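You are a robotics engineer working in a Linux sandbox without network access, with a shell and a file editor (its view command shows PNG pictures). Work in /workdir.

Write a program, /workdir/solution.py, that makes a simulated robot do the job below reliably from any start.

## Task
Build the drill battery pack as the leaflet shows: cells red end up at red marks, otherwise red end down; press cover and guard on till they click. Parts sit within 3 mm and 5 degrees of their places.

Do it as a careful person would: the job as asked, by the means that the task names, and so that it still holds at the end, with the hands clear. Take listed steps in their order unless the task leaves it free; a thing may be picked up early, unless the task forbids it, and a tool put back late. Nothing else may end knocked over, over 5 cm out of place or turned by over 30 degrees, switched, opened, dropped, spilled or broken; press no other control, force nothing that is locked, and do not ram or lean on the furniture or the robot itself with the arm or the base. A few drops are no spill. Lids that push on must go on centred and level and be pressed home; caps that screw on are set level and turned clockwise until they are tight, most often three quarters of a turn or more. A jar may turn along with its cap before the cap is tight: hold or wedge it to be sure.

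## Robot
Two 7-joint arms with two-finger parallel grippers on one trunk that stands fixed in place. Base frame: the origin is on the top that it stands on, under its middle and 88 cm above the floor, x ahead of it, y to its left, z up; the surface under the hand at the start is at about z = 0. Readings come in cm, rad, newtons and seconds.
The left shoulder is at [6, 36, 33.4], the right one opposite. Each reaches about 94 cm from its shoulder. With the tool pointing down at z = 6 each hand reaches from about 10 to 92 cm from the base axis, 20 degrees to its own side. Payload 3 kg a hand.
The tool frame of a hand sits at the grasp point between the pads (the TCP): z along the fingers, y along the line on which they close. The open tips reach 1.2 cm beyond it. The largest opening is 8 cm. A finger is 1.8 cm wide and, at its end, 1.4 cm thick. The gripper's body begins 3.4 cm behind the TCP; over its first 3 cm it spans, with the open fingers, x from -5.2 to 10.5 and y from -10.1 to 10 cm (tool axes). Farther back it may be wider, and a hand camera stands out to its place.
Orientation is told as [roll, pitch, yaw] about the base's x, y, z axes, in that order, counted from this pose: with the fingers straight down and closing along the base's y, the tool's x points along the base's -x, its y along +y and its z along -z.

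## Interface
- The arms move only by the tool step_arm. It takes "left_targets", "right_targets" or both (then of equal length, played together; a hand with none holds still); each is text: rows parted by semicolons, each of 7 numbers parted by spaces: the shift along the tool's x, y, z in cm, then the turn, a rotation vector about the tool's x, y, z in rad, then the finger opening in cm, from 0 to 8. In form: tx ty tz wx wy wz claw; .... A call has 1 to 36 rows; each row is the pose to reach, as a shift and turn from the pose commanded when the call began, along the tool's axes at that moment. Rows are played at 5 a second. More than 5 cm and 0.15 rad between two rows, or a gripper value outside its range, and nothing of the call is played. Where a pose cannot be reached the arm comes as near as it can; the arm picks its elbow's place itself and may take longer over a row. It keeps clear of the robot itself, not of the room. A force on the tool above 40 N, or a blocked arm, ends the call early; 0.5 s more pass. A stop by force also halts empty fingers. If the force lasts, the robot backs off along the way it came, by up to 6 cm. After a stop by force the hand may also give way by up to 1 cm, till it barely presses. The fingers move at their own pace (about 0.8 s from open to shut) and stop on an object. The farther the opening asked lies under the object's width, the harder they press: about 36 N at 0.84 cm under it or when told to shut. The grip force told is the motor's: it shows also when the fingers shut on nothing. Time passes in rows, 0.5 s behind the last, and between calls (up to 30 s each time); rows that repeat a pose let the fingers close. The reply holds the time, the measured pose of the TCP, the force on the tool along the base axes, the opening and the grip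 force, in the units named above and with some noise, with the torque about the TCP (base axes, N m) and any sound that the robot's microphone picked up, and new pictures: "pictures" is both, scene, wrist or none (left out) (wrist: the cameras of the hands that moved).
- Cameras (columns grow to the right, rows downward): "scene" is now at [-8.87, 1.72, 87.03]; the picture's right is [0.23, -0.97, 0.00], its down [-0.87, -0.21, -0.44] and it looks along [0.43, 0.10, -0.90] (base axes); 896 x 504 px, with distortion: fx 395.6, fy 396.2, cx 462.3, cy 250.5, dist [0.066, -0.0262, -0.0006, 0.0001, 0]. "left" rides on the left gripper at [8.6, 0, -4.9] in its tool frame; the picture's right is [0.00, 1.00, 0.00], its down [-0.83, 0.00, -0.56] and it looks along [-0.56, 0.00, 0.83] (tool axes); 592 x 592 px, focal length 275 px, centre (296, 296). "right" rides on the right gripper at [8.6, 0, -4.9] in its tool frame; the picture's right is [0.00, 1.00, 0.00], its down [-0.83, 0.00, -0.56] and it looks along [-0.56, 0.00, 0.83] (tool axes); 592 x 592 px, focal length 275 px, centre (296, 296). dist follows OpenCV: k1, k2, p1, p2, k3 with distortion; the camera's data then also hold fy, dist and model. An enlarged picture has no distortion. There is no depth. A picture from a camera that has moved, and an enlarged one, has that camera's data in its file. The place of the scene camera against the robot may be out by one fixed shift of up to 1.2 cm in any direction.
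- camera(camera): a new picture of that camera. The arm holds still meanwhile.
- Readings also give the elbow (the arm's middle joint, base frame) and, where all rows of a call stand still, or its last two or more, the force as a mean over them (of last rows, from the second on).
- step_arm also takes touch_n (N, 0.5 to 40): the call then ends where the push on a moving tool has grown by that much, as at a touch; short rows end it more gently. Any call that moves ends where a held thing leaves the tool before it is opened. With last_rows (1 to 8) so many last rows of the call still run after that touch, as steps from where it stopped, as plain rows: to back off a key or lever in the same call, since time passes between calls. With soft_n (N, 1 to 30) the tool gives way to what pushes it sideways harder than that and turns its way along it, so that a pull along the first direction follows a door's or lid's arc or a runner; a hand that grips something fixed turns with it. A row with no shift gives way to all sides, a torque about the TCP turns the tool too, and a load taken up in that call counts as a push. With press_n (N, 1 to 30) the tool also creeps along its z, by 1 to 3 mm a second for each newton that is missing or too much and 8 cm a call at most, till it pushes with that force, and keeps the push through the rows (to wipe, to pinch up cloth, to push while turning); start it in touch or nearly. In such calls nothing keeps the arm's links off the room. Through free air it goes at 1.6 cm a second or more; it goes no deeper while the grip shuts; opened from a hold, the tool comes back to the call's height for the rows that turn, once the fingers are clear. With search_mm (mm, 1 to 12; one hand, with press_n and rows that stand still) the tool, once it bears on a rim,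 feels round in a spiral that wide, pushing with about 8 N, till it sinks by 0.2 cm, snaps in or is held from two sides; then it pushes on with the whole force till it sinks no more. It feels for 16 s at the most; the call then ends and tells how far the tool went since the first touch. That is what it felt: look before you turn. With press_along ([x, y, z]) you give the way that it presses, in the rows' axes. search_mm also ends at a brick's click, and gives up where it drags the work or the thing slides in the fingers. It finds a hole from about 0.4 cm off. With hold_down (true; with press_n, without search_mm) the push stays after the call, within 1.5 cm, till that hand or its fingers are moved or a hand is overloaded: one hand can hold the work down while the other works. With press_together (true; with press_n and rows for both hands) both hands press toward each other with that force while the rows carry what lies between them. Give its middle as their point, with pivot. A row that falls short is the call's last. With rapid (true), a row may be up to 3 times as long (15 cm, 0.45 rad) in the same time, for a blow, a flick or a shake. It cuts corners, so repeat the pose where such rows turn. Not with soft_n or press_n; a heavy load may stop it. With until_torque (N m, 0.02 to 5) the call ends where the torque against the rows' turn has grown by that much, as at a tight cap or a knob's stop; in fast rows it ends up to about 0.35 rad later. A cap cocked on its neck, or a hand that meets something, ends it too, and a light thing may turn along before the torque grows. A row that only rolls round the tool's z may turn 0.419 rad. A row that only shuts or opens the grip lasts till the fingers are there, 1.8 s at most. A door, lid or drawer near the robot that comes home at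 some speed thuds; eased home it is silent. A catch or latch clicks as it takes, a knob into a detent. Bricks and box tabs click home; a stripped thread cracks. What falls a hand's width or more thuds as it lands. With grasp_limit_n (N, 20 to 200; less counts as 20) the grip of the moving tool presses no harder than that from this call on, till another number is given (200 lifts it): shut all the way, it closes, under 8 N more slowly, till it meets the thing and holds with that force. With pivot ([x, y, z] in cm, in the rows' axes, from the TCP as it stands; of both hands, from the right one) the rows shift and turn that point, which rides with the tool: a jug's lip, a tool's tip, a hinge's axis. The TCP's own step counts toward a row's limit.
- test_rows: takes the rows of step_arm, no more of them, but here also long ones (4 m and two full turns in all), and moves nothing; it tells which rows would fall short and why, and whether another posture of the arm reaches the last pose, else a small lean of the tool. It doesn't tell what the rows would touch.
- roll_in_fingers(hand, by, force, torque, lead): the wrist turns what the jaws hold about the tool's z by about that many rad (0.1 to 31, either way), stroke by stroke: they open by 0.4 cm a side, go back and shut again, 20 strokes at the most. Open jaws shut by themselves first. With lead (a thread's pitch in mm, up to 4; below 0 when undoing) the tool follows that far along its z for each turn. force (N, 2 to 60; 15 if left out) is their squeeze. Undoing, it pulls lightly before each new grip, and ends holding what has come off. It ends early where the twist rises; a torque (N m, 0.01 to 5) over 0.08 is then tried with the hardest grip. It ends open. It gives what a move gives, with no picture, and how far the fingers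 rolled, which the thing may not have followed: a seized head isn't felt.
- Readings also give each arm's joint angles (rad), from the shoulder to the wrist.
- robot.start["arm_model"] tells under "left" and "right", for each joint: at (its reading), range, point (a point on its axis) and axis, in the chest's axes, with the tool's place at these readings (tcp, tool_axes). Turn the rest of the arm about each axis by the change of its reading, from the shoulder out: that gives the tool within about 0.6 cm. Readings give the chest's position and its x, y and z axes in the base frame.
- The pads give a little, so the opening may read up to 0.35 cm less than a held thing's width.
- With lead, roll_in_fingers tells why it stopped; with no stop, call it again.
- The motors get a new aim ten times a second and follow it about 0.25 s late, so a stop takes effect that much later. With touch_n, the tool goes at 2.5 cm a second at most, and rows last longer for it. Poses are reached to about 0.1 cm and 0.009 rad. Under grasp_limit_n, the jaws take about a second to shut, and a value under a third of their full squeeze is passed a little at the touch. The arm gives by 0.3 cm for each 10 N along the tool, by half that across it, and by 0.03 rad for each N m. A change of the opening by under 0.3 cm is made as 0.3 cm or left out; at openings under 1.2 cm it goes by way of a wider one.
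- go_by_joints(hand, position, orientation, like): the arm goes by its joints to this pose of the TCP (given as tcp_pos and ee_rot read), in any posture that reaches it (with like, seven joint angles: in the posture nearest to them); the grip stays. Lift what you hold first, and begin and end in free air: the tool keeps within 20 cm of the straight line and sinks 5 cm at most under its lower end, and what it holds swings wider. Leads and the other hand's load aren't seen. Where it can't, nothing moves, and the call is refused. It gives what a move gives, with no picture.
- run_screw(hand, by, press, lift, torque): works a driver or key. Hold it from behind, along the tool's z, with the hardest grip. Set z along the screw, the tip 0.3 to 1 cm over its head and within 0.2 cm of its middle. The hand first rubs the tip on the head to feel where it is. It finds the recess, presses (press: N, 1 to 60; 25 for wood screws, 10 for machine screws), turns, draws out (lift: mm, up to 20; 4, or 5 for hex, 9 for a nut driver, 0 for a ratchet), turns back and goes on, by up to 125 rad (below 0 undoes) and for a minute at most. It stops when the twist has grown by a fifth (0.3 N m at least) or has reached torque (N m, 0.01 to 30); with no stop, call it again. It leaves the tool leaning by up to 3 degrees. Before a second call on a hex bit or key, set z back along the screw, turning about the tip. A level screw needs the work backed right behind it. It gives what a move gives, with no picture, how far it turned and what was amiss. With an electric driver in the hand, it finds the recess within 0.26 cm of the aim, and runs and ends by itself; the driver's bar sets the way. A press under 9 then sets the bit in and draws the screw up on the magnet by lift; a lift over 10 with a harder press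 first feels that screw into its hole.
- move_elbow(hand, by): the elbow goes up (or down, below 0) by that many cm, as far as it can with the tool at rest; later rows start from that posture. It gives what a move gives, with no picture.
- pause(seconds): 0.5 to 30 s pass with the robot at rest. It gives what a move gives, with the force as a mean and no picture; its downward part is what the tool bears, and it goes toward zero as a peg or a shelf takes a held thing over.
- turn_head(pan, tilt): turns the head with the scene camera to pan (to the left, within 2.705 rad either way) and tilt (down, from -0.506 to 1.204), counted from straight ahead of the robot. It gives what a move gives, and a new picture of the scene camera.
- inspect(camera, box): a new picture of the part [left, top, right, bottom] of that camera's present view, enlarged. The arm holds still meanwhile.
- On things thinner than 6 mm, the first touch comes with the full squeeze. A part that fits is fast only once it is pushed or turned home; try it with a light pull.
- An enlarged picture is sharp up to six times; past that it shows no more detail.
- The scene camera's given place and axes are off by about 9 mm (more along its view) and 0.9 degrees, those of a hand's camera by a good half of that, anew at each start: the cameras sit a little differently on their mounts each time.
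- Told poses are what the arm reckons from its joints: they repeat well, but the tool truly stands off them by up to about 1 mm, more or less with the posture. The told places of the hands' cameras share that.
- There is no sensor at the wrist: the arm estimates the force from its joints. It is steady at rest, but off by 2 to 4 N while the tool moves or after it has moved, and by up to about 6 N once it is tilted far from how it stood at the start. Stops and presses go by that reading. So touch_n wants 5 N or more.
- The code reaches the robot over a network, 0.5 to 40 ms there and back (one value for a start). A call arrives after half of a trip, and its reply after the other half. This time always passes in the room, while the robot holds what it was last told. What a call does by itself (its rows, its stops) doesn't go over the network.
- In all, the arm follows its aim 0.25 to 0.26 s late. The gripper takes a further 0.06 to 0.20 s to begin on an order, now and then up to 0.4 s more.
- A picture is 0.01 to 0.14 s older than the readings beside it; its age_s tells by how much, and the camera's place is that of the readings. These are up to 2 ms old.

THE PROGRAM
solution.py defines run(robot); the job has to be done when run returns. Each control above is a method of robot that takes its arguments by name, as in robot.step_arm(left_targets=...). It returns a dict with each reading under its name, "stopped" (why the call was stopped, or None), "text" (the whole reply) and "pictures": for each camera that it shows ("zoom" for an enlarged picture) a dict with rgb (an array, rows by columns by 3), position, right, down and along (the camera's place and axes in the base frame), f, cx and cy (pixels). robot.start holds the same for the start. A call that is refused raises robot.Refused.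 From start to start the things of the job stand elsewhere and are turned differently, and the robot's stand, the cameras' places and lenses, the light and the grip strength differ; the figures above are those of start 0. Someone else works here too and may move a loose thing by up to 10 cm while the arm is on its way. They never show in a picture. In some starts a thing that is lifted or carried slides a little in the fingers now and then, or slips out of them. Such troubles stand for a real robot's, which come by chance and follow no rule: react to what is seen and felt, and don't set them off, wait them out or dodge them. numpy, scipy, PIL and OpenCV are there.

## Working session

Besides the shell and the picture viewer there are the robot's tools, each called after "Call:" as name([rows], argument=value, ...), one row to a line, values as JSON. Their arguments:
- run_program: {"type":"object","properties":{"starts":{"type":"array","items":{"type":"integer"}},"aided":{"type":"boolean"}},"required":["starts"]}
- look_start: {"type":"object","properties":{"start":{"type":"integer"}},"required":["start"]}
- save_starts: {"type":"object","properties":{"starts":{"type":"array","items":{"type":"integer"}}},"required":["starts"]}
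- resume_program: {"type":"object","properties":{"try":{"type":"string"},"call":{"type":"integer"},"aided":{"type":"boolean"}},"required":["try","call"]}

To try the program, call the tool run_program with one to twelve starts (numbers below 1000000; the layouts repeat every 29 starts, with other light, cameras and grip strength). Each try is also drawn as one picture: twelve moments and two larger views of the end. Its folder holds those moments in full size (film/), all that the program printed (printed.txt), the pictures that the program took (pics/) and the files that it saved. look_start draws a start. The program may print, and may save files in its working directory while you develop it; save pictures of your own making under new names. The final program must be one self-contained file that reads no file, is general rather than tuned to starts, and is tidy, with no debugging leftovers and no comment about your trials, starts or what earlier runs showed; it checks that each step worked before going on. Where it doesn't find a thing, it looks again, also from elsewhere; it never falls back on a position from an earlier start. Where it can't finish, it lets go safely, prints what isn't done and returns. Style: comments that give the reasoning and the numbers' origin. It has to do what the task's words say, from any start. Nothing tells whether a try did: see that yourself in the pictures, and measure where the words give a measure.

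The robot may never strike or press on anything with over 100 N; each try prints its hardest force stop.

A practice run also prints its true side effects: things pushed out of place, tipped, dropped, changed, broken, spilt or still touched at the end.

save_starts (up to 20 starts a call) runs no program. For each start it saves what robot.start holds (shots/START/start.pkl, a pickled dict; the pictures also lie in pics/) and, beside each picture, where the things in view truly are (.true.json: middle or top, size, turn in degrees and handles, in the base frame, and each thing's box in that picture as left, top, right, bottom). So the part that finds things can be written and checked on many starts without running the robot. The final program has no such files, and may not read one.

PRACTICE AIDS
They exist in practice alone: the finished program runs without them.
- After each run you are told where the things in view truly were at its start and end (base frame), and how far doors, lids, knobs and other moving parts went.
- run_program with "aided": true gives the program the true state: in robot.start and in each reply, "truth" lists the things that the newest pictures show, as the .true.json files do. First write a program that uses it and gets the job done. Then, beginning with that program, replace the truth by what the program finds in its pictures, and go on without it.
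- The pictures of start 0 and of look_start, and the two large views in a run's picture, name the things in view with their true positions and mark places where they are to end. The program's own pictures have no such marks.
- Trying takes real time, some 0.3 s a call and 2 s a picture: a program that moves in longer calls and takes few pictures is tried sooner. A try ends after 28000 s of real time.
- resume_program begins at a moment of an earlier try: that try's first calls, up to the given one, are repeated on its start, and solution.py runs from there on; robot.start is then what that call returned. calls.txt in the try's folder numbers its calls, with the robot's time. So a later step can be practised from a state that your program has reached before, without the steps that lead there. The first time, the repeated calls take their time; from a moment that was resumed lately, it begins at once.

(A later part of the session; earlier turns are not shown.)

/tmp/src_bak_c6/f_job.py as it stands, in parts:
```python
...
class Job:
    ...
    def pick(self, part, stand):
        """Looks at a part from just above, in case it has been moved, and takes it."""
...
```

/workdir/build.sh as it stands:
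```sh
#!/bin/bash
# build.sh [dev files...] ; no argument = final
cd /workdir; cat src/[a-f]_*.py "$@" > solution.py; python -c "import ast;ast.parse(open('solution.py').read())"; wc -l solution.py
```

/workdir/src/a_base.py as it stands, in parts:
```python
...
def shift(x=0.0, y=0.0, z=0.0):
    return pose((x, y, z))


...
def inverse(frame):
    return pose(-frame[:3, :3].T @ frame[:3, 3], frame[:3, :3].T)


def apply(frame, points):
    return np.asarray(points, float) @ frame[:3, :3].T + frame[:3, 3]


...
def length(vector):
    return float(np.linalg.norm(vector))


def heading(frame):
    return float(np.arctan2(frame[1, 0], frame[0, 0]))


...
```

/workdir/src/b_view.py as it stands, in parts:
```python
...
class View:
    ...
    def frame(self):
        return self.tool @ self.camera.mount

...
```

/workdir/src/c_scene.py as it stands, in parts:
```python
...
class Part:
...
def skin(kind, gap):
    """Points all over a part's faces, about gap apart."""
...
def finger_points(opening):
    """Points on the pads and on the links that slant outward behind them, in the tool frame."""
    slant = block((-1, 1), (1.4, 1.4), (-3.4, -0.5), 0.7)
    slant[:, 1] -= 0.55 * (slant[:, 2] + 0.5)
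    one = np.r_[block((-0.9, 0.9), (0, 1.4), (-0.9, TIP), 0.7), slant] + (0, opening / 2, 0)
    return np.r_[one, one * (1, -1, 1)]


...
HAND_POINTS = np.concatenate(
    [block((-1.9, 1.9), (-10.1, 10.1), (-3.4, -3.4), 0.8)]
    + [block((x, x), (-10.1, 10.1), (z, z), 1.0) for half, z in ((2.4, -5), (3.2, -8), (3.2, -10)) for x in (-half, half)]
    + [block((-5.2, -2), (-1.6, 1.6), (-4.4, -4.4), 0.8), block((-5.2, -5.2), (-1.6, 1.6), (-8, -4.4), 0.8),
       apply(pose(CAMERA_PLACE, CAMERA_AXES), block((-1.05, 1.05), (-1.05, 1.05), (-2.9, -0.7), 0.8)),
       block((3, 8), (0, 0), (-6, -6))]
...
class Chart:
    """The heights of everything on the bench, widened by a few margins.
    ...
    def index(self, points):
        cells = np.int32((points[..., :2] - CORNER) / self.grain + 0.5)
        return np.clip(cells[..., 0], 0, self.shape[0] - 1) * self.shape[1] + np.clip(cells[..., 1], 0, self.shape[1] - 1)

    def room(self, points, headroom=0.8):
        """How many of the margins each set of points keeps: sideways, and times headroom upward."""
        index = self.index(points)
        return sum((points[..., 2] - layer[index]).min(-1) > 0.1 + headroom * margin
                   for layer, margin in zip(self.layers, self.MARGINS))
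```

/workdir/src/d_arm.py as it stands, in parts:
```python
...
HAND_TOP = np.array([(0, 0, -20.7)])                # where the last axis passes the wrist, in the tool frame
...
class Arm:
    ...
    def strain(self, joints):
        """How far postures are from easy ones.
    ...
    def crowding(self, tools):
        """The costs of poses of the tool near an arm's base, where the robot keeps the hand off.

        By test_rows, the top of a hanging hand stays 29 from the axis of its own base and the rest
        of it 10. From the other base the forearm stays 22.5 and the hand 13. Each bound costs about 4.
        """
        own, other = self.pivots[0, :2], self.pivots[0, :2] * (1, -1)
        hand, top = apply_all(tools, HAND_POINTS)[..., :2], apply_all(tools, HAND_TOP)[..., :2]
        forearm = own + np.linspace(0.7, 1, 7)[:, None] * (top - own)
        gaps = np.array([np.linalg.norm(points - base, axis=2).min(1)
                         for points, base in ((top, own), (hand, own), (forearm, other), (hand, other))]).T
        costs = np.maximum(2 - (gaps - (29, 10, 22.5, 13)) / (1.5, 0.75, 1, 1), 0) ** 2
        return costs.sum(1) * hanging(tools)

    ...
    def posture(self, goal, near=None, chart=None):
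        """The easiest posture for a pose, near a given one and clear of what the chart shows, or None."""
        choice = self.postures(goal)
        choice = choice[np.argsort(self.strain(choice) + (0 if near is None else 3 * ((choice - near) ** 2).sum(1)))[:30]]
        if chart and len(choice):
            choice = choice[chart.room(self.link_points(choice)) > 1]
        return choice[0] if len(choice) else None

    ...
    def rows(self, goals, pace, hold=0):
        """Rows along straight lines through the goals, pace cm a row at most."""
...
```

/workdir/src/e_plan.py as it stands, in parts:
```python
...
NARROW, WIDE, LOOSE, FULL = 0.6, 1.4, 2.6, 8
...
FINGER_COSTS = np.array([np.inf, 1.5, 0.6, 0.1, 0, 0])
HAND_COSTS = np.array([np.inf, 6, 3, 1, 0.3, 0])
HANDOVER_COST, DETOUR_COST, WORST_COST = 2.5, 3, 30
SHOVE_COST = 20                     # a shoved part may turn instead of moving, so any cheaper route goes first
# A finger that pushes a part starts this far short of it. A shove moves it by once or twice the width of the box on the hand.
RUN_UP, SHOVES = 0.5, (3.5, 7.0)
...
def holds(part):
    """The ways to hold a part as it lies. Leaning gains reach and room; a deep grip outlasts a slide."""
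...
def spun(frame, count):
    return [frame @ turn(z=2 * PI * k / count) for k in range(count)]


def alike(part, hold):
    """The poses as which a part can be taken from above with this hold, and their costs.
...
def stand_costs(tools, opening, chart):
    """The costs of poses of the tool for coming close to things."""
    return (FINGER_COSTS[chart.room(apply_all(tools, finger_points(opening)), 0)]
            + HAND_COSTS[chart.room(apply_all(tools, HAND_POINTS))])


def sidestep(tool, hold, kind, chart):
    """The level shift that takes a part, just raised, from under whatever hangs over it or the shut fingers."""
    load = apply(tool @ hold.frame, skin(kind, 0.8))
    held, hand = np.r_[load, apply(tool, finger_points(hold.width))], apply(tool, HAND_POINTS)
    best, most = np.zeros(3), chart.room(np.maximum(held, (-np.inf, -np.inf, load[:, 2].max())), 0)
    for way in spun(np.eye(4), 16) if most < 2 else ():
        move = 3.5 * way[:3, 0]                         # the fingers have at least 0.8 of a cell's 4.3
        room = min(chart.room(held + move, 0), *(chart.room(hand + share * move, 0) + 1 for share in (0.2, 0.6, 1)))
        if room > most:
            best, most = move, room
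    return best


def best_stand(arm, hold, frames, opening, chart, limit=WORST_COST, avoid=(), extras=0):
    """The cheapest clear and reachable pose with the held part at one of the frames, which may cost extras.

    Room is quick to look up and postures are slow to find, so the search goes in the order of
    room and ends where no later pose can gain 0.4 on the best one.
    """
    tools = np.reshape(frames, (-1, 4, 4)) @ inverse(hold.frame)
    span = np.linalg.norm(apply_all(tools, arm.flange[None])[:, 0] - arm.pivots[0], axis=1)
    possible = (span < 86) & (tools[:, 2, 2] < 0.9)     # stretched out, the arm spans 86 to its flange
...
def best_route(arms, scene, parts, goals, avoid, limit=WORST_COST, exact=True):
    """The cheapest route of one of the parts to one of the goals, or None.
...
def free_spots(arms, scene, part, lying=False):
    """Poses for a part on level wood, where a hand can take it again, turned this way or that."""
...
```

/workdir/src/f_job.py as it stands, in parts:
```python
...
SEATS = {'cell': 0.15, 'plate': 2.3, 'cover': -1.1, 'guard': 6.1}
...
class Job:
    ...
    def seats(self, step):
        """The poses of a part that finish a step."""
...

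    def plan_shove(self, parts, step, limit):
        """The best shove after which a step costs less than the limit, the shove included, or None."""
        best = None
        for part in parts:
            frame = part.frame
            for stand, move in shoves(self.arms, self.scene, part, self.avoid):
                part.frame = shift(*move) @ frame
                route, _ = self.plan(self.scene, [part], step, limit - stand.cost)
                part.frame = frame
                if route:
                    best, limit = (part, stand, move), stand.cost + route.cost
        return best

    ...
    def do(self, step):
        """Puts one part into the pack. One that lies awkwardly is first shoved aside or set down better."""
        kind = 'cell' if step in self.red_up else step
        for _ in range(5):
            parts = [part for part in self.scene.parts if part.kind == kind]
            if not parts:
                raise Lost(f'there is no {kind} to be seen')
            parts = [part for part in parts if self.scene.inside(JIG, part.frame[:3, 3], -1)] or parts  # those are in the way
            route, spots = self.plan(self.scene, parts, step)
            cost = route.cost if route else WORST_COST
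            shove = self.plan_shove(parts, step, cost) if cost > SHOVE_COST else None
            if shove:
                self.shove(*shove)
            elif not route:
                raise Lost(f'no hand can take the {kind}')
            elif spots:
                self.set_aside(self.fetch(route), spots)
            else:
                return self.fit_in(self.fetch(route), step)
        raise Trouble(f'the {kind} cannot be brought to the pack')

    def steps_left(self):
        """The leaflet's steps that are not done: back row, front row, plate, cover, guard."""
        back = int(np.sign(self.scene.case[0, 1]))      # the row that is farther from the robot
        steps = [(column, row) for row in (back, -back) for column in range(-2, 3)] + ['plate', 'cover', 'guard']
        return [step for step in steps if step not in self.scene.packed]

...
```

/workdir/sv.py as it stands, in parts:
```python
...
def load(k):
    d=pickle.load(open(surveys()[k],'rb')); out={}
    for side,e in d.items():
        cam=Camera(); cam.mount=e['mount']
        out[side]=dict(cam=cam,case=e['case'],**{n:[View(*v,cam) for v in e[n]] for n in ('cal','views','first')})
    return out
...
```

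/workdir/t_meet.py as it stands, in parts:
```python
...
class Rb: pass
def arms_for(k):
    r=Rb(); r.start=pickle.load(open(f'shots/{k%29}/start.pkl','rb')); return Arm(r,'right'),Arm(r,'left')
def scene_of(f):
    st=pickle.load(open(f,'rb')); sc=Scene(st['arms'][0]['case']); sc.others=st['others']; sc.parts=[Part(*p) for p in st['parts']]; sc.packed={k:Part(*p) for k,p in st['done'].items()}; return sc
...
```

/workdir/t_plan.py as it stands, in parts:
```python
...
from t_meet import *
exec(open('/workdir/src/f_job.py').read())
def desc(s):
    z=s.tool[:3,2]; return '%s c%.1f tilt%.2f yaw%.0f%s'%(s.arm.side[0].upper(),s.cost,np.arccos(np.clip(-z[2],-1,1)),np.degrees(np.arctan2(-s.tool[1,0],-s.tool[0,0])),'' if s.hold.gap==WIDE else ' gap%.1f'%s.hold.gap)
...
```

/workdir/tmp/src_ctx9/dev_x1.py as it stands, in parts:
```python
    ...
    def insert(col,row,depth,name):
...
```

```bash
cd /workdir && python - <<'E'
p='src/e_plan.py'; s=open(p).read()
s=s.replace("HAND_COSTS = np.array([np.inf, 6, 3, 1, 0.3, 0])","HAND_COSTS = np.array([np.inf, 8, 3, 1, 0.3, 0])")
s=s.replace("SHOVE_COST = 20                     # a shoved part may turn instead of moving, so any cheaper route goes first\n","")
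open(p,'w').write(s)
p='src/f_job.py'; s=open(p).read()
s=s.replace('''    def plan_shove(self, parts, step, limit):
        """The best shove after which a step costs less than the limit, the shove included, or None."""
        best = None
''','''    def plan_shove(self, parts, step):
        """The shove that opens the best route for a step, or None."""
        best, limit = None, WORST_COST
''')
s=s.replace('''            cost = route.cost if route else WORST_COST
            shove = self.plan_shove(parts, step, cost) if cost > SHOVE_COST else None
''','''            shove = not route and self.plan_shove(parts, step)      # the last resort, for the part may turn instead of moving
''')
open(p,'w').write(s)
E
python tmp/l.py | head -40; for a in "43 21 30" "56 19 28" "57 21 31"; do python t_why2.py $a only | head -0; done; cat > tmp/gb.py <<'E'
import sys; sys.path.insert(0,'/workdir')
from t_plan import *
for k in map(int,sys.argv[1:]):
    sc=scene_of(f'tmp/st/start{k}/state.pkl'); arms=arms_for(k); g=[p for p in sc.parts if p.kind=='guard'][0]; sc.parts=[g]
    sc.packed={'cover':Part('cover',sc.case@shift(z=SEATS['cover']))}; ch=Chart(sc); rows=[]
    print(k%29,g.frame[:3,3].round(1),g.frame[:3,2].round(2),round(np.degrees(heading(g.frame))),sc.case[:2,3].round(1))
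    for h in holds(g):
        if h.gap==NARROW: continue
        fr,ex=alike(g,h); T=np.array(fr)@inverse(h.frame); c=stand_costs(T,h.opening,ch)
        for a in arms:
            cr=a.crowding(T); tot=c+cr+h.cost+np.array(ex); i=tot.argmin()
            if tot[i]<25: rows.append((tot[i],a,h,T[i],c[i],cr[i],ex[i]))
    rows.sort(key=lambda r:r[0]); n={}
    for tot,a,h,T,c,cr,ex in rows:
        if n.get((a.side,h.gap),0)>=2: continue
        j=a.posture(T)
        if j is None: continue
        n[a.side,h.gap]=n.get((a.side,h.gap),0)+1
        own,other=a.pivots[0,:2],a.pivots[0,:2]*(1,-1); hand=apply(T,HAND_POINTS)[:,:2]; top=apply(T,HAND_TOP)[:,:2]; fore=own+np.linspace(.7,1,7)[:,None]*(top-own)
        gaps=[np.linalg.norm(p-b,axis=1).min() for p,b in ((top,own),(hand,own),(fore,other),(hand,other))]
        print('  %.1f %s gap%.1f hold %.1f ex %.1f room %.1f crowd %.1f strain %.1f'%(tot,a.side[0],h.gap,h.cost,ex,c,cr,a.strain(j[None])[0]),'z',T[:3,2].round(2),'x',T[:3,0].round(1),np.round(gaps,1))
E
python tmp/gb.py 43 56 57 30 48
```

```text
0 10 P (18,-5,3.0 y-19 t5) C (40,-9,4.5 y-94 t0) G (42,5,1.7 y141 t0) I10 (32,51,1.1 y177 t90) (47,39,1.1 y91 t90) (43,17,3.1 y23 t0)
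1 10 P (21,-15,3.2 y59 t0) C (39,-18,4.5 y-95 t0) G (21,29,1.7 y-88 t0) I5 (44,44,2.2 y-126 t0) (43,37,3.1 y66 t0) (41,16,3.1 y-123 t0)
2 10 P (22,-9,3.2 y-164 t0) C (37,-9,4.5 y-90 t0) G (24,41,1.7 y108 t0)  (29,45,3.1 y-98 t0) (47,46,1.1 y90 t90) (43,38,3.1 y-40 t0) (46,15,1.1 y89 t90)
3 10 P (23,-16,3.2 y88 t0) C (38,-6,4.5 y83 t0) G (44,14,1.3 y-65 t15)  (36,20,3.1 y-80 t0)
4 10 P (22,-11,3.2 y17 t0) C (37,-9,4.5 y-90 t0) G (35,18,1.7 y53 t0)  (29,35,3.1 y-135 t0) (29,28,3.1 y154 t0) (44,37,2.2 y171 t0) (37,13,3.1 y-93 t0)
5 10 P (23,-11,3.2 y-169 t0) C (37,-9,4.5 y-90 t0) G (45,45,1.2 y-77 t21) I10 (28,44,3.1 y72 t0) (43,40,3.1 y-98 t0) (41,17,3.1 y-155 t0)
6 10 P (20,-7,3.1 y87 t13) C (40,-11,4.5 y88 t0) G (43,21,1.7 y87 t0)  (29,46,3.1 y121 t0) (42,46,3.1 y-89 t0) (38,17,3.1 y5 t0)
7 10 P (20,-15,3.1 y158 t6) C (39,-18,4.5 y92 t0) G (24,17,1.7 y2 t0)  (46,20,1.1 y93 t90)
8 10 P (22,-16,3.2 y140 t0) C (37,-14,4.5 y-90 t0) G (28,-4,1.7 y-178 t0)  (29,46,1.1 y1 t90) (28,26,3.1 y23 t0) (39,44,2.2 y-10 t0) (47,37,1.1 y-90 t90) (37,13,3.1 y35 t0)
9 10 P (20,-11,3.2 y-122 t8) C (37,-9,4.5 y-90 t0) G (44,39,1.3 y-91 t27) I10 (38,52,1.1 y176 t90) (35,19,3.1 y-26 t0)
10 10 P (24,-12,3.2 y10 t0) C (40,-22,4.5 y96 t0) G (42,-8,1.7 y-86 t0)  (31,42,1.1 y-1 t90) (29,23,3.1 y93 t0) (29,18,3.1 y67 t0) (42,36,3.1 y53 t0) (42,31,3.1 y-115 t0) (46,14,1.1 y90 t90)
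11 10 P (24,-12,3.2 y-107 t0) C (37,-13,4.5 y98 t0) G (36,1,1.7 y-9 t0)  (34,47,1.1 y-3 t90) (29,30,3.1 y-122 t0) (36,12,3.1 y-56 t0)
12 10 P (20,-7,3.2 y-25 t0) C (37,-9,4.5 y-90 t0) G (36,19,1.7 y-110 t0) I10 (29,34,3.1 y-150 t0) (46,41,1.1 y-90 t90) (42,16,3.1 y-66 t0)
13 10 P (24,-12,3.2 y136 t0) C (37,-9,4.5 y-90 t0) G (43,17,1.7 y-65 t0) I10 (30,51,1.1 y0 t90) (37,52,1.1 y-1 t90) (44,41,2.2 y-47 t0)
14 10 P (19,-11,3.0 y-26 t5) C (37,-9,4.5 y-90 t0) G (20,30,1.6 y32 t24) I10 (29,49,2.2 y60 t0) (29,34,3.1 y131 t0) (36,49,2.2 y-100 t0) (46,42,1.1 y88 t90) (40,18,3.1 y-55 t0)
15 10 P (22,-8,3.2 y114 t0) C (36,-11,4.5 y-87 t0) G (23,28,1.7 y-75 t0)  (29,44,3.1 y1 t0) (46,42,1.1 y-91 t90) (36,14,3.1 y178 t0)
16 10 P (22,-16,3.2 y126 t0) C (37,-9,4.5 y-90 t0) G (23,0,1.7 y170 t0)  (30,49,2.2 y-75 t0) (40,16,3.1 y126 t0)
17 10 P (23,-8,3.2 y167 t0) C (37,-9,4.5 y-90 t0) G (37,6,1.7 y156 t0) I10 (28,46,3.1 y10 t0) (28,34,3.1 y33 t0) (29,30,3.1 y169 t0) (42,44,3.1 y-122 t0) (44,39,2.2 y143 t0) (36,16,3.1 y-68 t0)
18 10 P (24,-13,3.2 y54 t0) C (37,-14,4.5 y-90 t0) G (22,32,1.7 y-159 t0) I5 (29,40,3.1 y-148 t0) (29,28,3.1 y-17 t0) (42,40,3.1 y170 t0) (46,33,1.1 y90 t90) (41,11,3.1 y42 t0)
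19 10 P (22,-12,3.2 y119 t0) C (38,-5,4.5 y93 t0) G (22,37,1.7 y123 t0) I10 (37,52,1.1 y-178 t90) (44,39,2.2 y74 t0) (35,17,3.1 y-108 t0)
20 10 P (22,-10,3.2 y-34 t0) C (37,-9,4.5 y-90 t0) G (44,15,1.3 y-33 t15) I10 (29,36,3.1 y129 t0) (37,49,2.2 y109 t0) (46,41,1.1 y91 t90) (46,24,1.1 y-90 t90)
21 10 P (26,-9,3.2 y-90 t0) C (37,-9,4.5 y-90 t0) G (36,13,1.7 y-75 t0) I10 (29,46,3.1 y-27 t0) (28,26,3.1 y-114 t0) (37,49,2.2 y-168 t0)
22 10 P (24,-4,3.2 y33 t0) C (37,-9,4.5 y-90 t0) G (43,9,1.7 y60 t0)  (36,49,2.2 y142 t0) (35,17,3.1 y157 t0)
23 10 P (20,-11,3.1 y-140 t6) C (39,-6,4.5 y-78 t0) G (41,14,1.7 y110 t0)  (30,49,2.2 y-66 t0) (28,31,3.1 y84 t0) (36,49,2.2 y-134 t0) (44,21,2.2 y-39 t0)
24 10 P (22,-16,3.2 y-167 t0) C (39,-19,4.5 y103 t0) G (36,2,1.7 y140 t0)  (38,39,2.2 y-8 t0) (44,29,2.2 y-170 t0) (43,14,3.1 y-155 t0)
25 10 P (21,-11,3.2 y-132 t7) C (37,-9,4.5 y-90 t0) G (36,9,1.7 y-61 t0) I10 (37,49,2.2 y-85 t0)
26 10 P (22,-7,3.2 y-153 t0) C (37,-17,4.5 y101 t0) G (24,26,1.7 y68 t0) I10 (43,45,3.1 y-131 t0) (44,36,2.2 y-136 t0) (45,15,1.1 y-86 t90)
27 10 P (19,-8,3.0 y-43 t6) C (37,-9,4.5 y-90 t0) G (19,28,1.2 y86 t21) I10 (42,40,3.1 y-135 t0) (40,17,3.1 y3 t0)
28 10 P (19,-11,3.0 y33 t5) C (37,-9,4.5 y-90 t0) G (20,31,1.5 y29 t23) I10 (40,21,3.1 y-53 t0)
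14 [20.6 29.8  0.9] [-0.41  0.01  0.91] 32 [27.8 13. ]
  15.0 r gap8.0 hold 4.8 ex 3.8 room 1.1 crowd 5.2 strain 0.1 z [-0.36  0.25 -0.9 ] x [ 0.7 -0.5 -0.4] [65.4 56.3 24.6 12.7]
  15.7 r gap8.0 hold 7.5 ex 3.8 room 1.1 crowd 3.2 strain 0.1 z [-0.41  0.29 -0.86] x [ 0.7 -0.5 -0.5] [65.1 56.1 26.  13.2]
  16.3 r gap2.6 hold 3.8 ex 6.0 room 1.1 crowd 5.4 strain 0.1 z [-0.38  0.21 -0.9 ] x [ 0.8 -0.4 -0.4] [65.3 55.7 24.5 12.7]
  16.9 r gap2.6 hold 6.5 ex 6.0 room 1.1 crowd 3.3 strain 0.1 z [-0.44  0.25 -0.86] x [ 0.8 -0.4 -0.5] [65.1 55.6 26.  13.2]
  17.3 l gap8.0 hold 7.1 ex 1.0 room 1.1 crowd 8.2 strain 3.5 z [-0.42  0.44 -0.8 ] x [-0.5  0.6  0.6] [27.8 11.2 62.2 55.1]
  17.9 l gap8.0 hold 5.7 ex 1.0 room 3.1 crowd 8.2 strain 3.3 z [-0.42  0.44 -0.8 ] x [-0.5  0.6  0.6] [27.8 11.2 62.2 55.1]
  18.4 l gap2.6 hold 6.1 ex 1.0 room 1.1 crowd 10.3 strain 3.7 z [-0.42  0.44 -0.8 ] x [-0.5  0.6  0.6] [27.5 10.7 61.2 54.2]
  19.0 l gap2.6 hold 4.7 ex 1.0 room 3.1 crowd 10.3 strain 3.5 z [-0.42  0.44 -0.8 ] x [-0.5  0.6  0.6] [27.5 10.7 61.2 54.2]
27 [19.5 28.2  0.5] [-0.36  0.    0.93] 86 [27.8 12.9]
  12.0 r gap8.0 hold 4.8 ex 0.2 room 2.5 crowd 4.4 strain 0.1 z [-0.43  0.07 -0.9 ] x [ 0.9 -0.2 -0.4] [64.7 53.7 24.5 12.9]
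  12.5 r gap8.0 hold 6.2 ex 0.2 room 1.6 crowd 4.4 strain 0.1 z [-0.43  0.07 -0.9 ] x [ 0.9 -0.2 -0.4] [64.7 53.7 24.5 12.9]
  13.7 r gap2.6 hold 3.8 ex 0.2 room 1.6 crowd 8.1 strain 0.1 z [-0.43  0.07 -0.9 ] x [ 0.9 -0.2 -0.4] [66.5 55.5 24.  12.2]
  14.5 r gap2.6 hold 5.5 ex 1.0 room 3.1 crowd 4.9 strain 0.1 z [-0.49  0.14 -0.86] x [ 0.8 -0.2 -0.5] [65.7 55.3 25.6 12.8]
28 [20.5 31.2  0.8] [-0.4   0.01  0.92] 29 [27.9 13. ]
  16.0 r gap8.0 hold 4.8 ex 2.2 room 1.1 crowd 8.0 strain 0.1 z [-0.32  0.3  -0.9 ] x [ 0.7 -0.6 -0.4] [65.5 57.3 23.8 12.3]
  17.0 r gap8.0 hold 6.5 ex 2.2 room 3.1 crowd 5.2 strain 0.1 z [-0.37  0.35 -0.86] x [ 0.6 -0.6 -0.5] [64.9 57.  25.2 12.7]
  17.0 l gap2.6 hold 5.2 ex 0.2 room 1.1 crowd 10.4 strain 2.9 z [-0.62 -0.27 -0.73] x [-0.7 -0.3  0.7] [27.2 11.6 75.1 61.4]
  18.4 l gap2.6 hold 6.7 ex 0.2 room 1.1 crowd 10.4 strain 3.1 z [-0.62 -0.27 -0.73] x [-0.7 -0.3  0.7] [27.2 11.6 75.1 61.4]
  18.5 r gap2.6 hold 5.2 ex 0.2 room 1.1 crowd 11.9 strain 2.9 z [-0.62 -0.27 -0.73] x [-0.7 -0.3  0.7] [77.8 61.4 25.1 11.6]
  18.5 l gap8.0 hold 6.2 ex 2.2 room 0.4 crowd 9.7 strain 2.8 z [-0.67 -0.15 -0.73] x [-0.7 -0.2  0.7] [27.8 10.5 74.2 61.1]
  19.3 r gap2.6 hold 3.8 ex 3.8 room 1.1 crowd 10.5 strain 0.1 z [-0.34  0.27 -0.9 ] x [ 0.7 -0.5 -0.4] [65.3 56.5 23.7 11.9]
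  19.9 l gap8.0 hold 7.7 ex 2.2 room 0.4 crowd 9.7 strain 3.0 z [-0.67 -0.15 -0.73] x [-0.7 -0.2  0.7] [27.8 10.5 74.2 61.1]
1 [20.7 28.6  0.9] [ 0. -0.  1.] 92 [27.8  8. ]
  4.7 r gap1.4 hold 0.8 ex 0.0 room 0.9 crowd 3.0 strain 0.0 z [-0.43 -0.01 -0.9 ] x [ 0.9  0.  -0.4] [69.1 56.5 24.8 13.3]
  5.6 l gap1.4 hold 2.2 ex 0.0 room 0.9 crowd 2.4 strain 1.8 z [-0.68 -0.02 -0.73] x [-0.7 -0.   0.7] [29.7 12.6 70.1 56.8]
  5.8 r gap1.4 hold 2.5 ex 0.0 room 1.6 crowd 1.6 strain 0.1 z [-0.51 -0.02 -0.86] x [ 0.9  0.  -0.5] [69.7 56.6 26.  13.7]
  7.0 l gap1.4 hold 3.6 ex 0.0 room 0.9 crowd 2.4 strain 1.9 z [-0.68 -0.02 -0.73] x [-0.7 -0.   0.7] [29.7 12.6 70.1 56.8]
  7.2 r gap2.6 hold 3.8 ex 0.0 room 0.4 crowd 3.0 strain 0.0 z [-0.43 -0.01 -0.9 ] x [ 0.9  0.  -0.4] [69.1 56.5 24.7 13.3]
  7.3 r gap8.0 hold 4.8 ex 0.0 room 1.1 crowd 1.4 strain 0.0 z [-0.43 -0.01 -0.9 ] x [ 0.9  0.  -0.4] [68.1 55.5 25.1 13.8]
  7.7 l gap2.6 hold 5.2 ex 0.2 room 0.4 crowd 1.8 strain 1.7 z [-0.68  0.05 -0.73] x [-0.7  0.   0.7] [30.  12.5 69.2 56.5]
  8.2 r gap8.0 hold 6.5 ex 0.0 room 1.1 crowd 0.6 strain 0.1 z [-0.51 -0.02 -0.86] x [ 0.9  0.  -0.5] [68.7 55.6 26.5 14.2]
  8.3 r gap2.6 hold 5.5 ex 0.0 room 1.1 crowd 1.6 strain 0.1 z [-0.51 -0.02 -0.86] x [ 0.9  0.  -0.5] [69.7 56.6 26.  13.7]
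  9.1 l gap8.0 hold 6.2 ex 0.2 room 0.4 crowd 2.2 strain 1.8 z [-0.68  0.05 -0.73] x [-0.7  0.   0.7] [29.8 12.1 69.9 57.5]
  9.1 l gap2.6 hold 6.7 ex 0.2 room 0.4 crowd 1.8 strain 1.8 z [-0.68  0.05 -0.73] x [-0.7  0.   0.7] [30.  12.5 69.2 56.5]
  10.5 l gap8.0 hold 7.7 ex 0.2 room 0.4 crowd 2.2 strain 2.0 z [-0.68  0.05 -0.73] x [-0.7  0.   0.7] [29.8 12.1 69.9 57.5]
19 [22.2 37.1  0.9] [0. 0. 1.] 123 [27.8 13. ]
  6.2 l gap1.4 hold 2.2 ex 0.0 room 0.9 crowd 3.0 strain 1.9 z [-0.57 -0.37 -0.73] x [-0.6 -0.4  0.7] [29.4 12.4 80.6 68.9]
  7.6 l gap1.4 hold 3.6 ex 0.0 room 0.9 crowd 3.0 strain 2.1 z [-0.57 -0.37 -0.73] x [-0.6 -0.4  0.7] [29.4 12.4 80.6 68.9]
  8.2 l gap2.6 hold 5.2 ex 0.2 room 0.4 crowd 2.3 strain 1.8 z [-0.61 -0.31 -0.73] x [-0.6 -0.3  0.7] [29.7 12.3 79.9 68.1]
  9.4 l gap8.0 hold 6.2 ex 0.2 room 1.1 crowd 1.8 strain 1.6 z [-0.61 -0.31 -0.73] x [-0.6 -0.3  0.7] [30.  12.8 79.3 67.4]
  9.6 l gap2.6 hold 6.7 ex 0.2 room 0.4 crowd 2.3 strain 1.9 z [-0.61 -0.31 -0.73] x [-0.6 -0.3  0.7] [29.7 12.3 79.9 68.1]
  10.1 l gap8.0 hold 7.7 ex 0.2 room 0.4 crowd 1.8 strain 1.7 z [-0.61 -0.31 -0.73] x [-0.6 -0.3  0.7] [30.  12.8 79.3 67.4]
  10.9 r gap8.0 hold 4.8 ex 0.2 room 0.9 crowd 4.9 strain 9.6 z [-0.39 -0.2  -0.9 ] x [ 0.8  0.4 -0.4] [79.7 66.  22.6 13.8]
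  12.3 r gap8.0 hold 6.2 ex 0.2 room 0.9 crowd 4.9 strain 8.1 z [-0.39 -0.2  -0.9 ] x [ 0.8  0.4 -0.4] [79.7 66.  22.6 13.8]
  13.0 r gap2.6 hold 5.2 ex 2.2 room 0.4 crowd 5.2 strain 0.2 z [-0.52  0.44 -0.73] x [-0.6  0.5  0.7] [69.6 61.8 28.  12.7]
  13.2 r gap2.6 hold 3.8 ex 3.8 room 0.4 crowd 5.2 strain 2.4 z [-0.43 -0.08 -0.9 ] x [ 0.9  0.2 -0.4] [78.8 65.6 22.9 13.4]Exception ignored on flushing sys.stdout:
BrokenPipeError: [Errno 32] Broken pipe
Exception ignored on flushing sys.stdout:
BrokenPipeError: [Errno 32] Broken pipe
Exception ignored on flushing sys.stdout:
BrokenPipeError: [Errno 32] Broken pipe
```

```bash
cd /workdir && sed -i 's/the forearm stays 22.5 and the hand 13\./the forearm stays 22.5 and the hand 12./; s/(29, 10, 22.5, 13)/(29, 10, 22.5, 12)/' src/d_arm.py && (python t_plan.py 2 84 49 32 43 0 > tmp/p1.txt 2>&1 & python t_plan.py 113 136 56 57 42 39 > tmp/p2.txt 2>&1; wait); cat tmp/p1.txt tmp/p2.txt | grep -v '^   [4-7]\.. cell'; ./build.sh src/dev_hooks.py; python -c "import ast;ast.parse(open('solution.py').read())"
```

```text
2 18s
   8.2 cell (47,46 lying) L c1.9 tilt0.25 yaw23 gap2.6 -> R c0.7 tilt0.00 yaw-90 meet 8 1.2 [1s]
   15.2 cell (46,15 lying) L c4.8 tilt0.40 yaw3 gap8.0 -> R c1.0 tilt0.00 yaw-90 meet 10 1.0 SIDE [-2.5  2.5  0. ] [2s]
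   -- 4s
   6.4 guard (24,41) L c3.4 tilt0.75 yaw18 -> L c0.7 tilt0.75 yaw-0 [4s]
26 15s
   14.3 cell (45,15 lying) L c4.0 tilt0.41 yaw1 gap8.0 -> R c0.7 tilt0.00 yaw-90 meet 7 1.1 SIDE [-2.5  2.5  0. ] [2s]
   7.2 guard (23,26) R c2.7 tilt0.25 yaw146 gap2.6 -> R c1.2 tilt0.25 yaw-90 [8s]
     aside at [36.5 -1.   0.9]
   -- 0s
20 16s
   12.4 cell (46,41 lying) L c4.2 tilt0.08 yaw158 gap2.6 -> R c0.7 tilt0.00 yaw-90 meet 10 0.7 [3s]
   14.6 guard (44,15 lying) R c7.0 tilt0.45 yaw-16 gap8.0 -> R c1.4 tilt0.45 yaw0 SIDE [0.  3.5 0. ] [6s]
     aside at [46.9 33.5  0. ]
   -- 0s
3 12s
   13.3 guard (44,14 lying) L c5.9 tilt0.45 yaw14 gap2.6 -> L c1.2 tilt0.45 yaw-90 SIDE [-0.  -3.5  0. ] [7s]
     aside at [ 30.7 -25.    0. ]
   -- 0s
14 16s
   9.0 cell (46,42 lying) L c1.9 tilt0.26 yaw-3 -> R c1.9 tilt0.00 yaw-90 meet 8 0.8 [1s]
   -- 7s
   15.2 guard (21,30 lying) R c6.9 tilt0.45 yaw145 gap8.0 -> R c0.5 tilt0.45 yaw90 [4s]
     aside at [36.5 -5.5  0.9]
0 21s
   13.6 cell (32,51 lying) L c5.0 tilt0.32 yaw97 gap8.0 -> R c1.9 tilt0.00 yaw-90 meet 8 0.8 [2s]
   -- 8s
   9.7 guard (42,5) R c3.3 tilt0.25 yaw34 gap2.6 -> R c0.2 tilt0.25 yaw0 [5s]
     aside at [39.5 -8.5  0.9]
26 16s
   14.2 cell (45,15 lying) L c4.0 tilt0.33 yaw-4 gap8.0 -> R c0.7 tilt0.00 yaw-90 meet 8 1.1 SIDE [-2.5  2.5  0. ] [2s]
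   7.2 guard (24,26) R c2.7 tilt0.25 yaw146 gap2.6 -> R c1.2 tilt0.25 yaw-90 [8s]
     aside at [36.6 -1.   0.9]
   -- 0s
20 15s
   10.1 cell (46,41 lying) L c2.7 tilt0.08 yaw158 gap2.6 -> R c0.7 tilt0.00 yaw-90 meet 5 0.7 [2s]
   14.8 guard (44,15 lying) R c7.0 tilt0.45 yaw-16 gap2.6 -> R c2.6 tilt0.45 yaw0 SIDE [-1.3  3.2  0. ] [7s]
     aside at [46.7 35.   0. ]
   -- 0s
27 15s
   -- 7s
   12.2 guard (19,28 lying) R c4.1 tilt0.45 yaw170 gap8.0 -> R c0.2 tilt0.45 yaw-90 [3s]
     aside at [ 35.1 -13.1   0.9]
28 16s
   -- 7s
   15.3 guard (21,31 lying) R c7.0 tilt0.45 yaw137 gap8.0 -> R c0.5 tilt0.45 yaw90 [4s]
     aside at [36.6 -5.5  0.9]
13 24s
     aside at [36.5 17.   3. ]
   14.8 cell (30,51 lying) L c5.9 tilt0.45 yaw111 gap2.6 -> R c1.0 tilt0.00 yaw-90 meet 10 0.8 [2s]
   -- 5s
   13.1 guard (43,17) R c5.8 tilt0.45 yaw-42 gap2.6 -> R c0.4 tilt0.45 yaw90 [5s]
     aside at [36.5 -4.   0.9]
10 16s
     aside at [46.9 25.   2.1]
   -- 1s
1885 solution.py
```

```bash
cd /workdir && python - <<'E'
p='src/e_plan.py'; s=open(p).read()
a=s.index('def sidestep'); b=s.index('def best_stand')
s=s[:a]+'''def headroom(points, chart):
    """How many of the chart's margins stay clear straight above these points."""
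    return chart.room(np.maximum(points, (-np.inf, -np.inf, points[:, 2].max() + 0.5)), 0)


def sidestep(tool, hold, kind, chart):
    """The level shift that takes a part, just raised, from under whatever hangs over it or the shut fingertips."""
    held = np.r_[apply(tool @ hold.frame, skin(kind, 0.8)), apply(tool, finger_points(hold.width))]
    hand, best, most = apply(tool, HAND_POINTS), np.zeros(3), headroom(held, chart)
    for distance, way in product((1.2, 2.4, 3.6), spun(np.eye(4), 16)) if most < 3 else ():
        move = distance * way[:3, 0]
        rooms = chart.room(held + move, 0), chart.room(hand + np.linspace(0, move, 7)[1:, None], 0).min()
        if min(rooms) + 0.1 * sum(rooms) > 1.2 * most + 0.5:
            best, most = move, (min(rooms) + 0.1 * sum(rooms)) / 1.2
    return best


'''+s[b:]
open(p,'w').write(s)
E
cat > tmp/ss.py <<'E'
import sys; sys.path.insert(0,'/workdir')
from t_plan import *
for k,x,y in [(2,46,15),(60,46,15),(84,45,15),(113,45,15),(49,44,15),(136,44,15),(32,44,14),(42,43,17),(51,43,9),(39,46,14)]:
  for full in (0,1):
    sc=scene_of(f'tmp/st/start{k}/state.pkl'); r=Rb(); r.start=pickle.load(open(f'shots/{k%29}/start.pkl','rb')); job=Job(r); job.scene=sc
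    job.red_up={(c,r):(c%2==0)==(r<0) for r in (1,-1) for c in range(-2,3)}
    part=min(sc.parts,key=lambda p:length(p.frame[:2,3]-(x,y)))
    if full:
        sc.parts=[p for p in sc.parts if p.kind!='cell' or p is part]
        for s in job.steps_left()[:9]: sc.packed[s]=Part('cell',job.seats(s)[0])
    rt=best_route(job.arms,sc,[part],free_spots(job.arms,sc,part) if part.kind=='guard' else job.seats(job.steps_left()[0]),[],exact=False)
    if not rt: print(k%29,full,'none'); continue
    ch=Chart(sc,[part]); T=shift(z=1.2)@rt.pick.tool; h=rt.pick.hold; mv=sidestep(T,h,part.kind,ch)
    held=np.r_[apply(T@h.frame,skin(part.kind,.8)),apply(T,finger_points(h.width))]
    print(k%29,full,part.kind,'own',headroom(apply(part.frame,skin(part.kind,.8)),ch),'%.1f'%rt.cost,desc(rt.pick),T[:3,3].round(1),'straight',headroom(held,ch),'move',mv.round(1),'held',ch.room(held+mv,0),'hand',ch.room(apply(T,HAND_POINTS)+np.linspace(0,mv,7)[1:,None],0),flush=True)
E
python tmp/ss.py
```

```text
2 0 none
2 1 cell own 0 15.2 L c4.8 tilt0.40 yaw3 gap8.0 [44.3 12.4  3.4] straight 0 move [0. 0. 0.] held 0 hand [2 2 2 2 2 2]
2 0 none
2 1 cell own 0 15.3 L c4.7 tilt0.40 yaw4 gap8.0 [44.4 12.4  3.4] straight 0 move [0. 0. 0.] held 0 hand [2 2 2 2 2 2]
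26 0 none
26 1 cell own 0 14.3 L c3.9 tilt0.41 yaw1 gap8.0 [44.3 12.8  3.3] straight 0 move [0. 0. 0.] held 0 hand [2 2 2 2 2 2]
26 0 none
26 1 cell own 0 14.1 L c3.9 tilt0.33 yaw-4 gap8.0 [44.3 12.8  3.2] straight 2 move [0. 0. 0.] held 0 hand [2 2 2 2 2 2]
20 0 guard own 0 16.4 R c6.9 tilt0.45 yaw-16 gap8.0 [44.1 13.7  3.9] straight 0 move [-0.9  2.2  0. ] held 3 hand [3 3 3 4 4 4]
20 1 guard own 0 14.4 R c6.9 tilt0.45 yaw-16 gap8.0 [44.1 13.7  3.9] straight 0 move [-0.  -2.4  0. ] held 2 hand [2 2 2 2 2 1]
20 0 guard own 0 16.6 R c5.7 tilt0.53 yaw-16 gap8.0 [44.7 16.   4.1] straight 3 move [0. 0. 0.] held 0 hand [3 3 3 3 3 3]
20 1 guard own 0 14.7 R c6.9 tilt0.45 yaw-16 gap2.6 [44.4 14.9  3.9] straight 4 move [0. 0. 0.] held 0 hand [3 3 3 3 3 3]
3 0 guard own 2 13.3 L c5.8 tilt0.45 yaw14 gap2.6 [44.5 13.7  4.1] straight 2 move [-1.1  0.5  0. ] held 4 hand [3 3 3 3 4 4]
3 1 guard own 2 13.3 L c5.8 tilt0.45 yaw14 gap2.6 [44.5 13.7  4.1] straight 2 move [0. 0. 0.] held 1 hand [2 2 2 2 2 2]
13 0 guard own 3 8.4 R c3.4 tilt0.25 yaw19 gap2.6 [42.9 17.2  4.1] straight 4 move [0. 0. 0.] held 3 hand [2 2 2 2 2 2]
13 1 guard own 3 7.5 L c2.0 tilt0.75 yaw-155 [42.9 17.2  4.2] straight 3 move [0. 0. 0.] held 2 hand [4 4 4 4 4 4]
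22 0 guard own 5 9.7 L c5.3 tilt0.25 yaw-13 gap8.0 [43.   9.8  3.8] straight 5 move [0. 0. 0.] held 5 hand [3 3 3 3 3 3]
22 1 guard own 5 9.6 L c5.3 tilt0.25 yaw-13 gap8.0 [43.   9.8  3.8] straight 5 move [0. 0. 0.] held 5 hand [3 3 3 3 3 3]
10 0 none
10 1 cell own 4 6.4 R c1.8 tilt0.36 yaw1 [44.5 13.5  2.9] straight 4 move [0. 0. 0.] held 4 hand [3 3 3 3 3 3]
```

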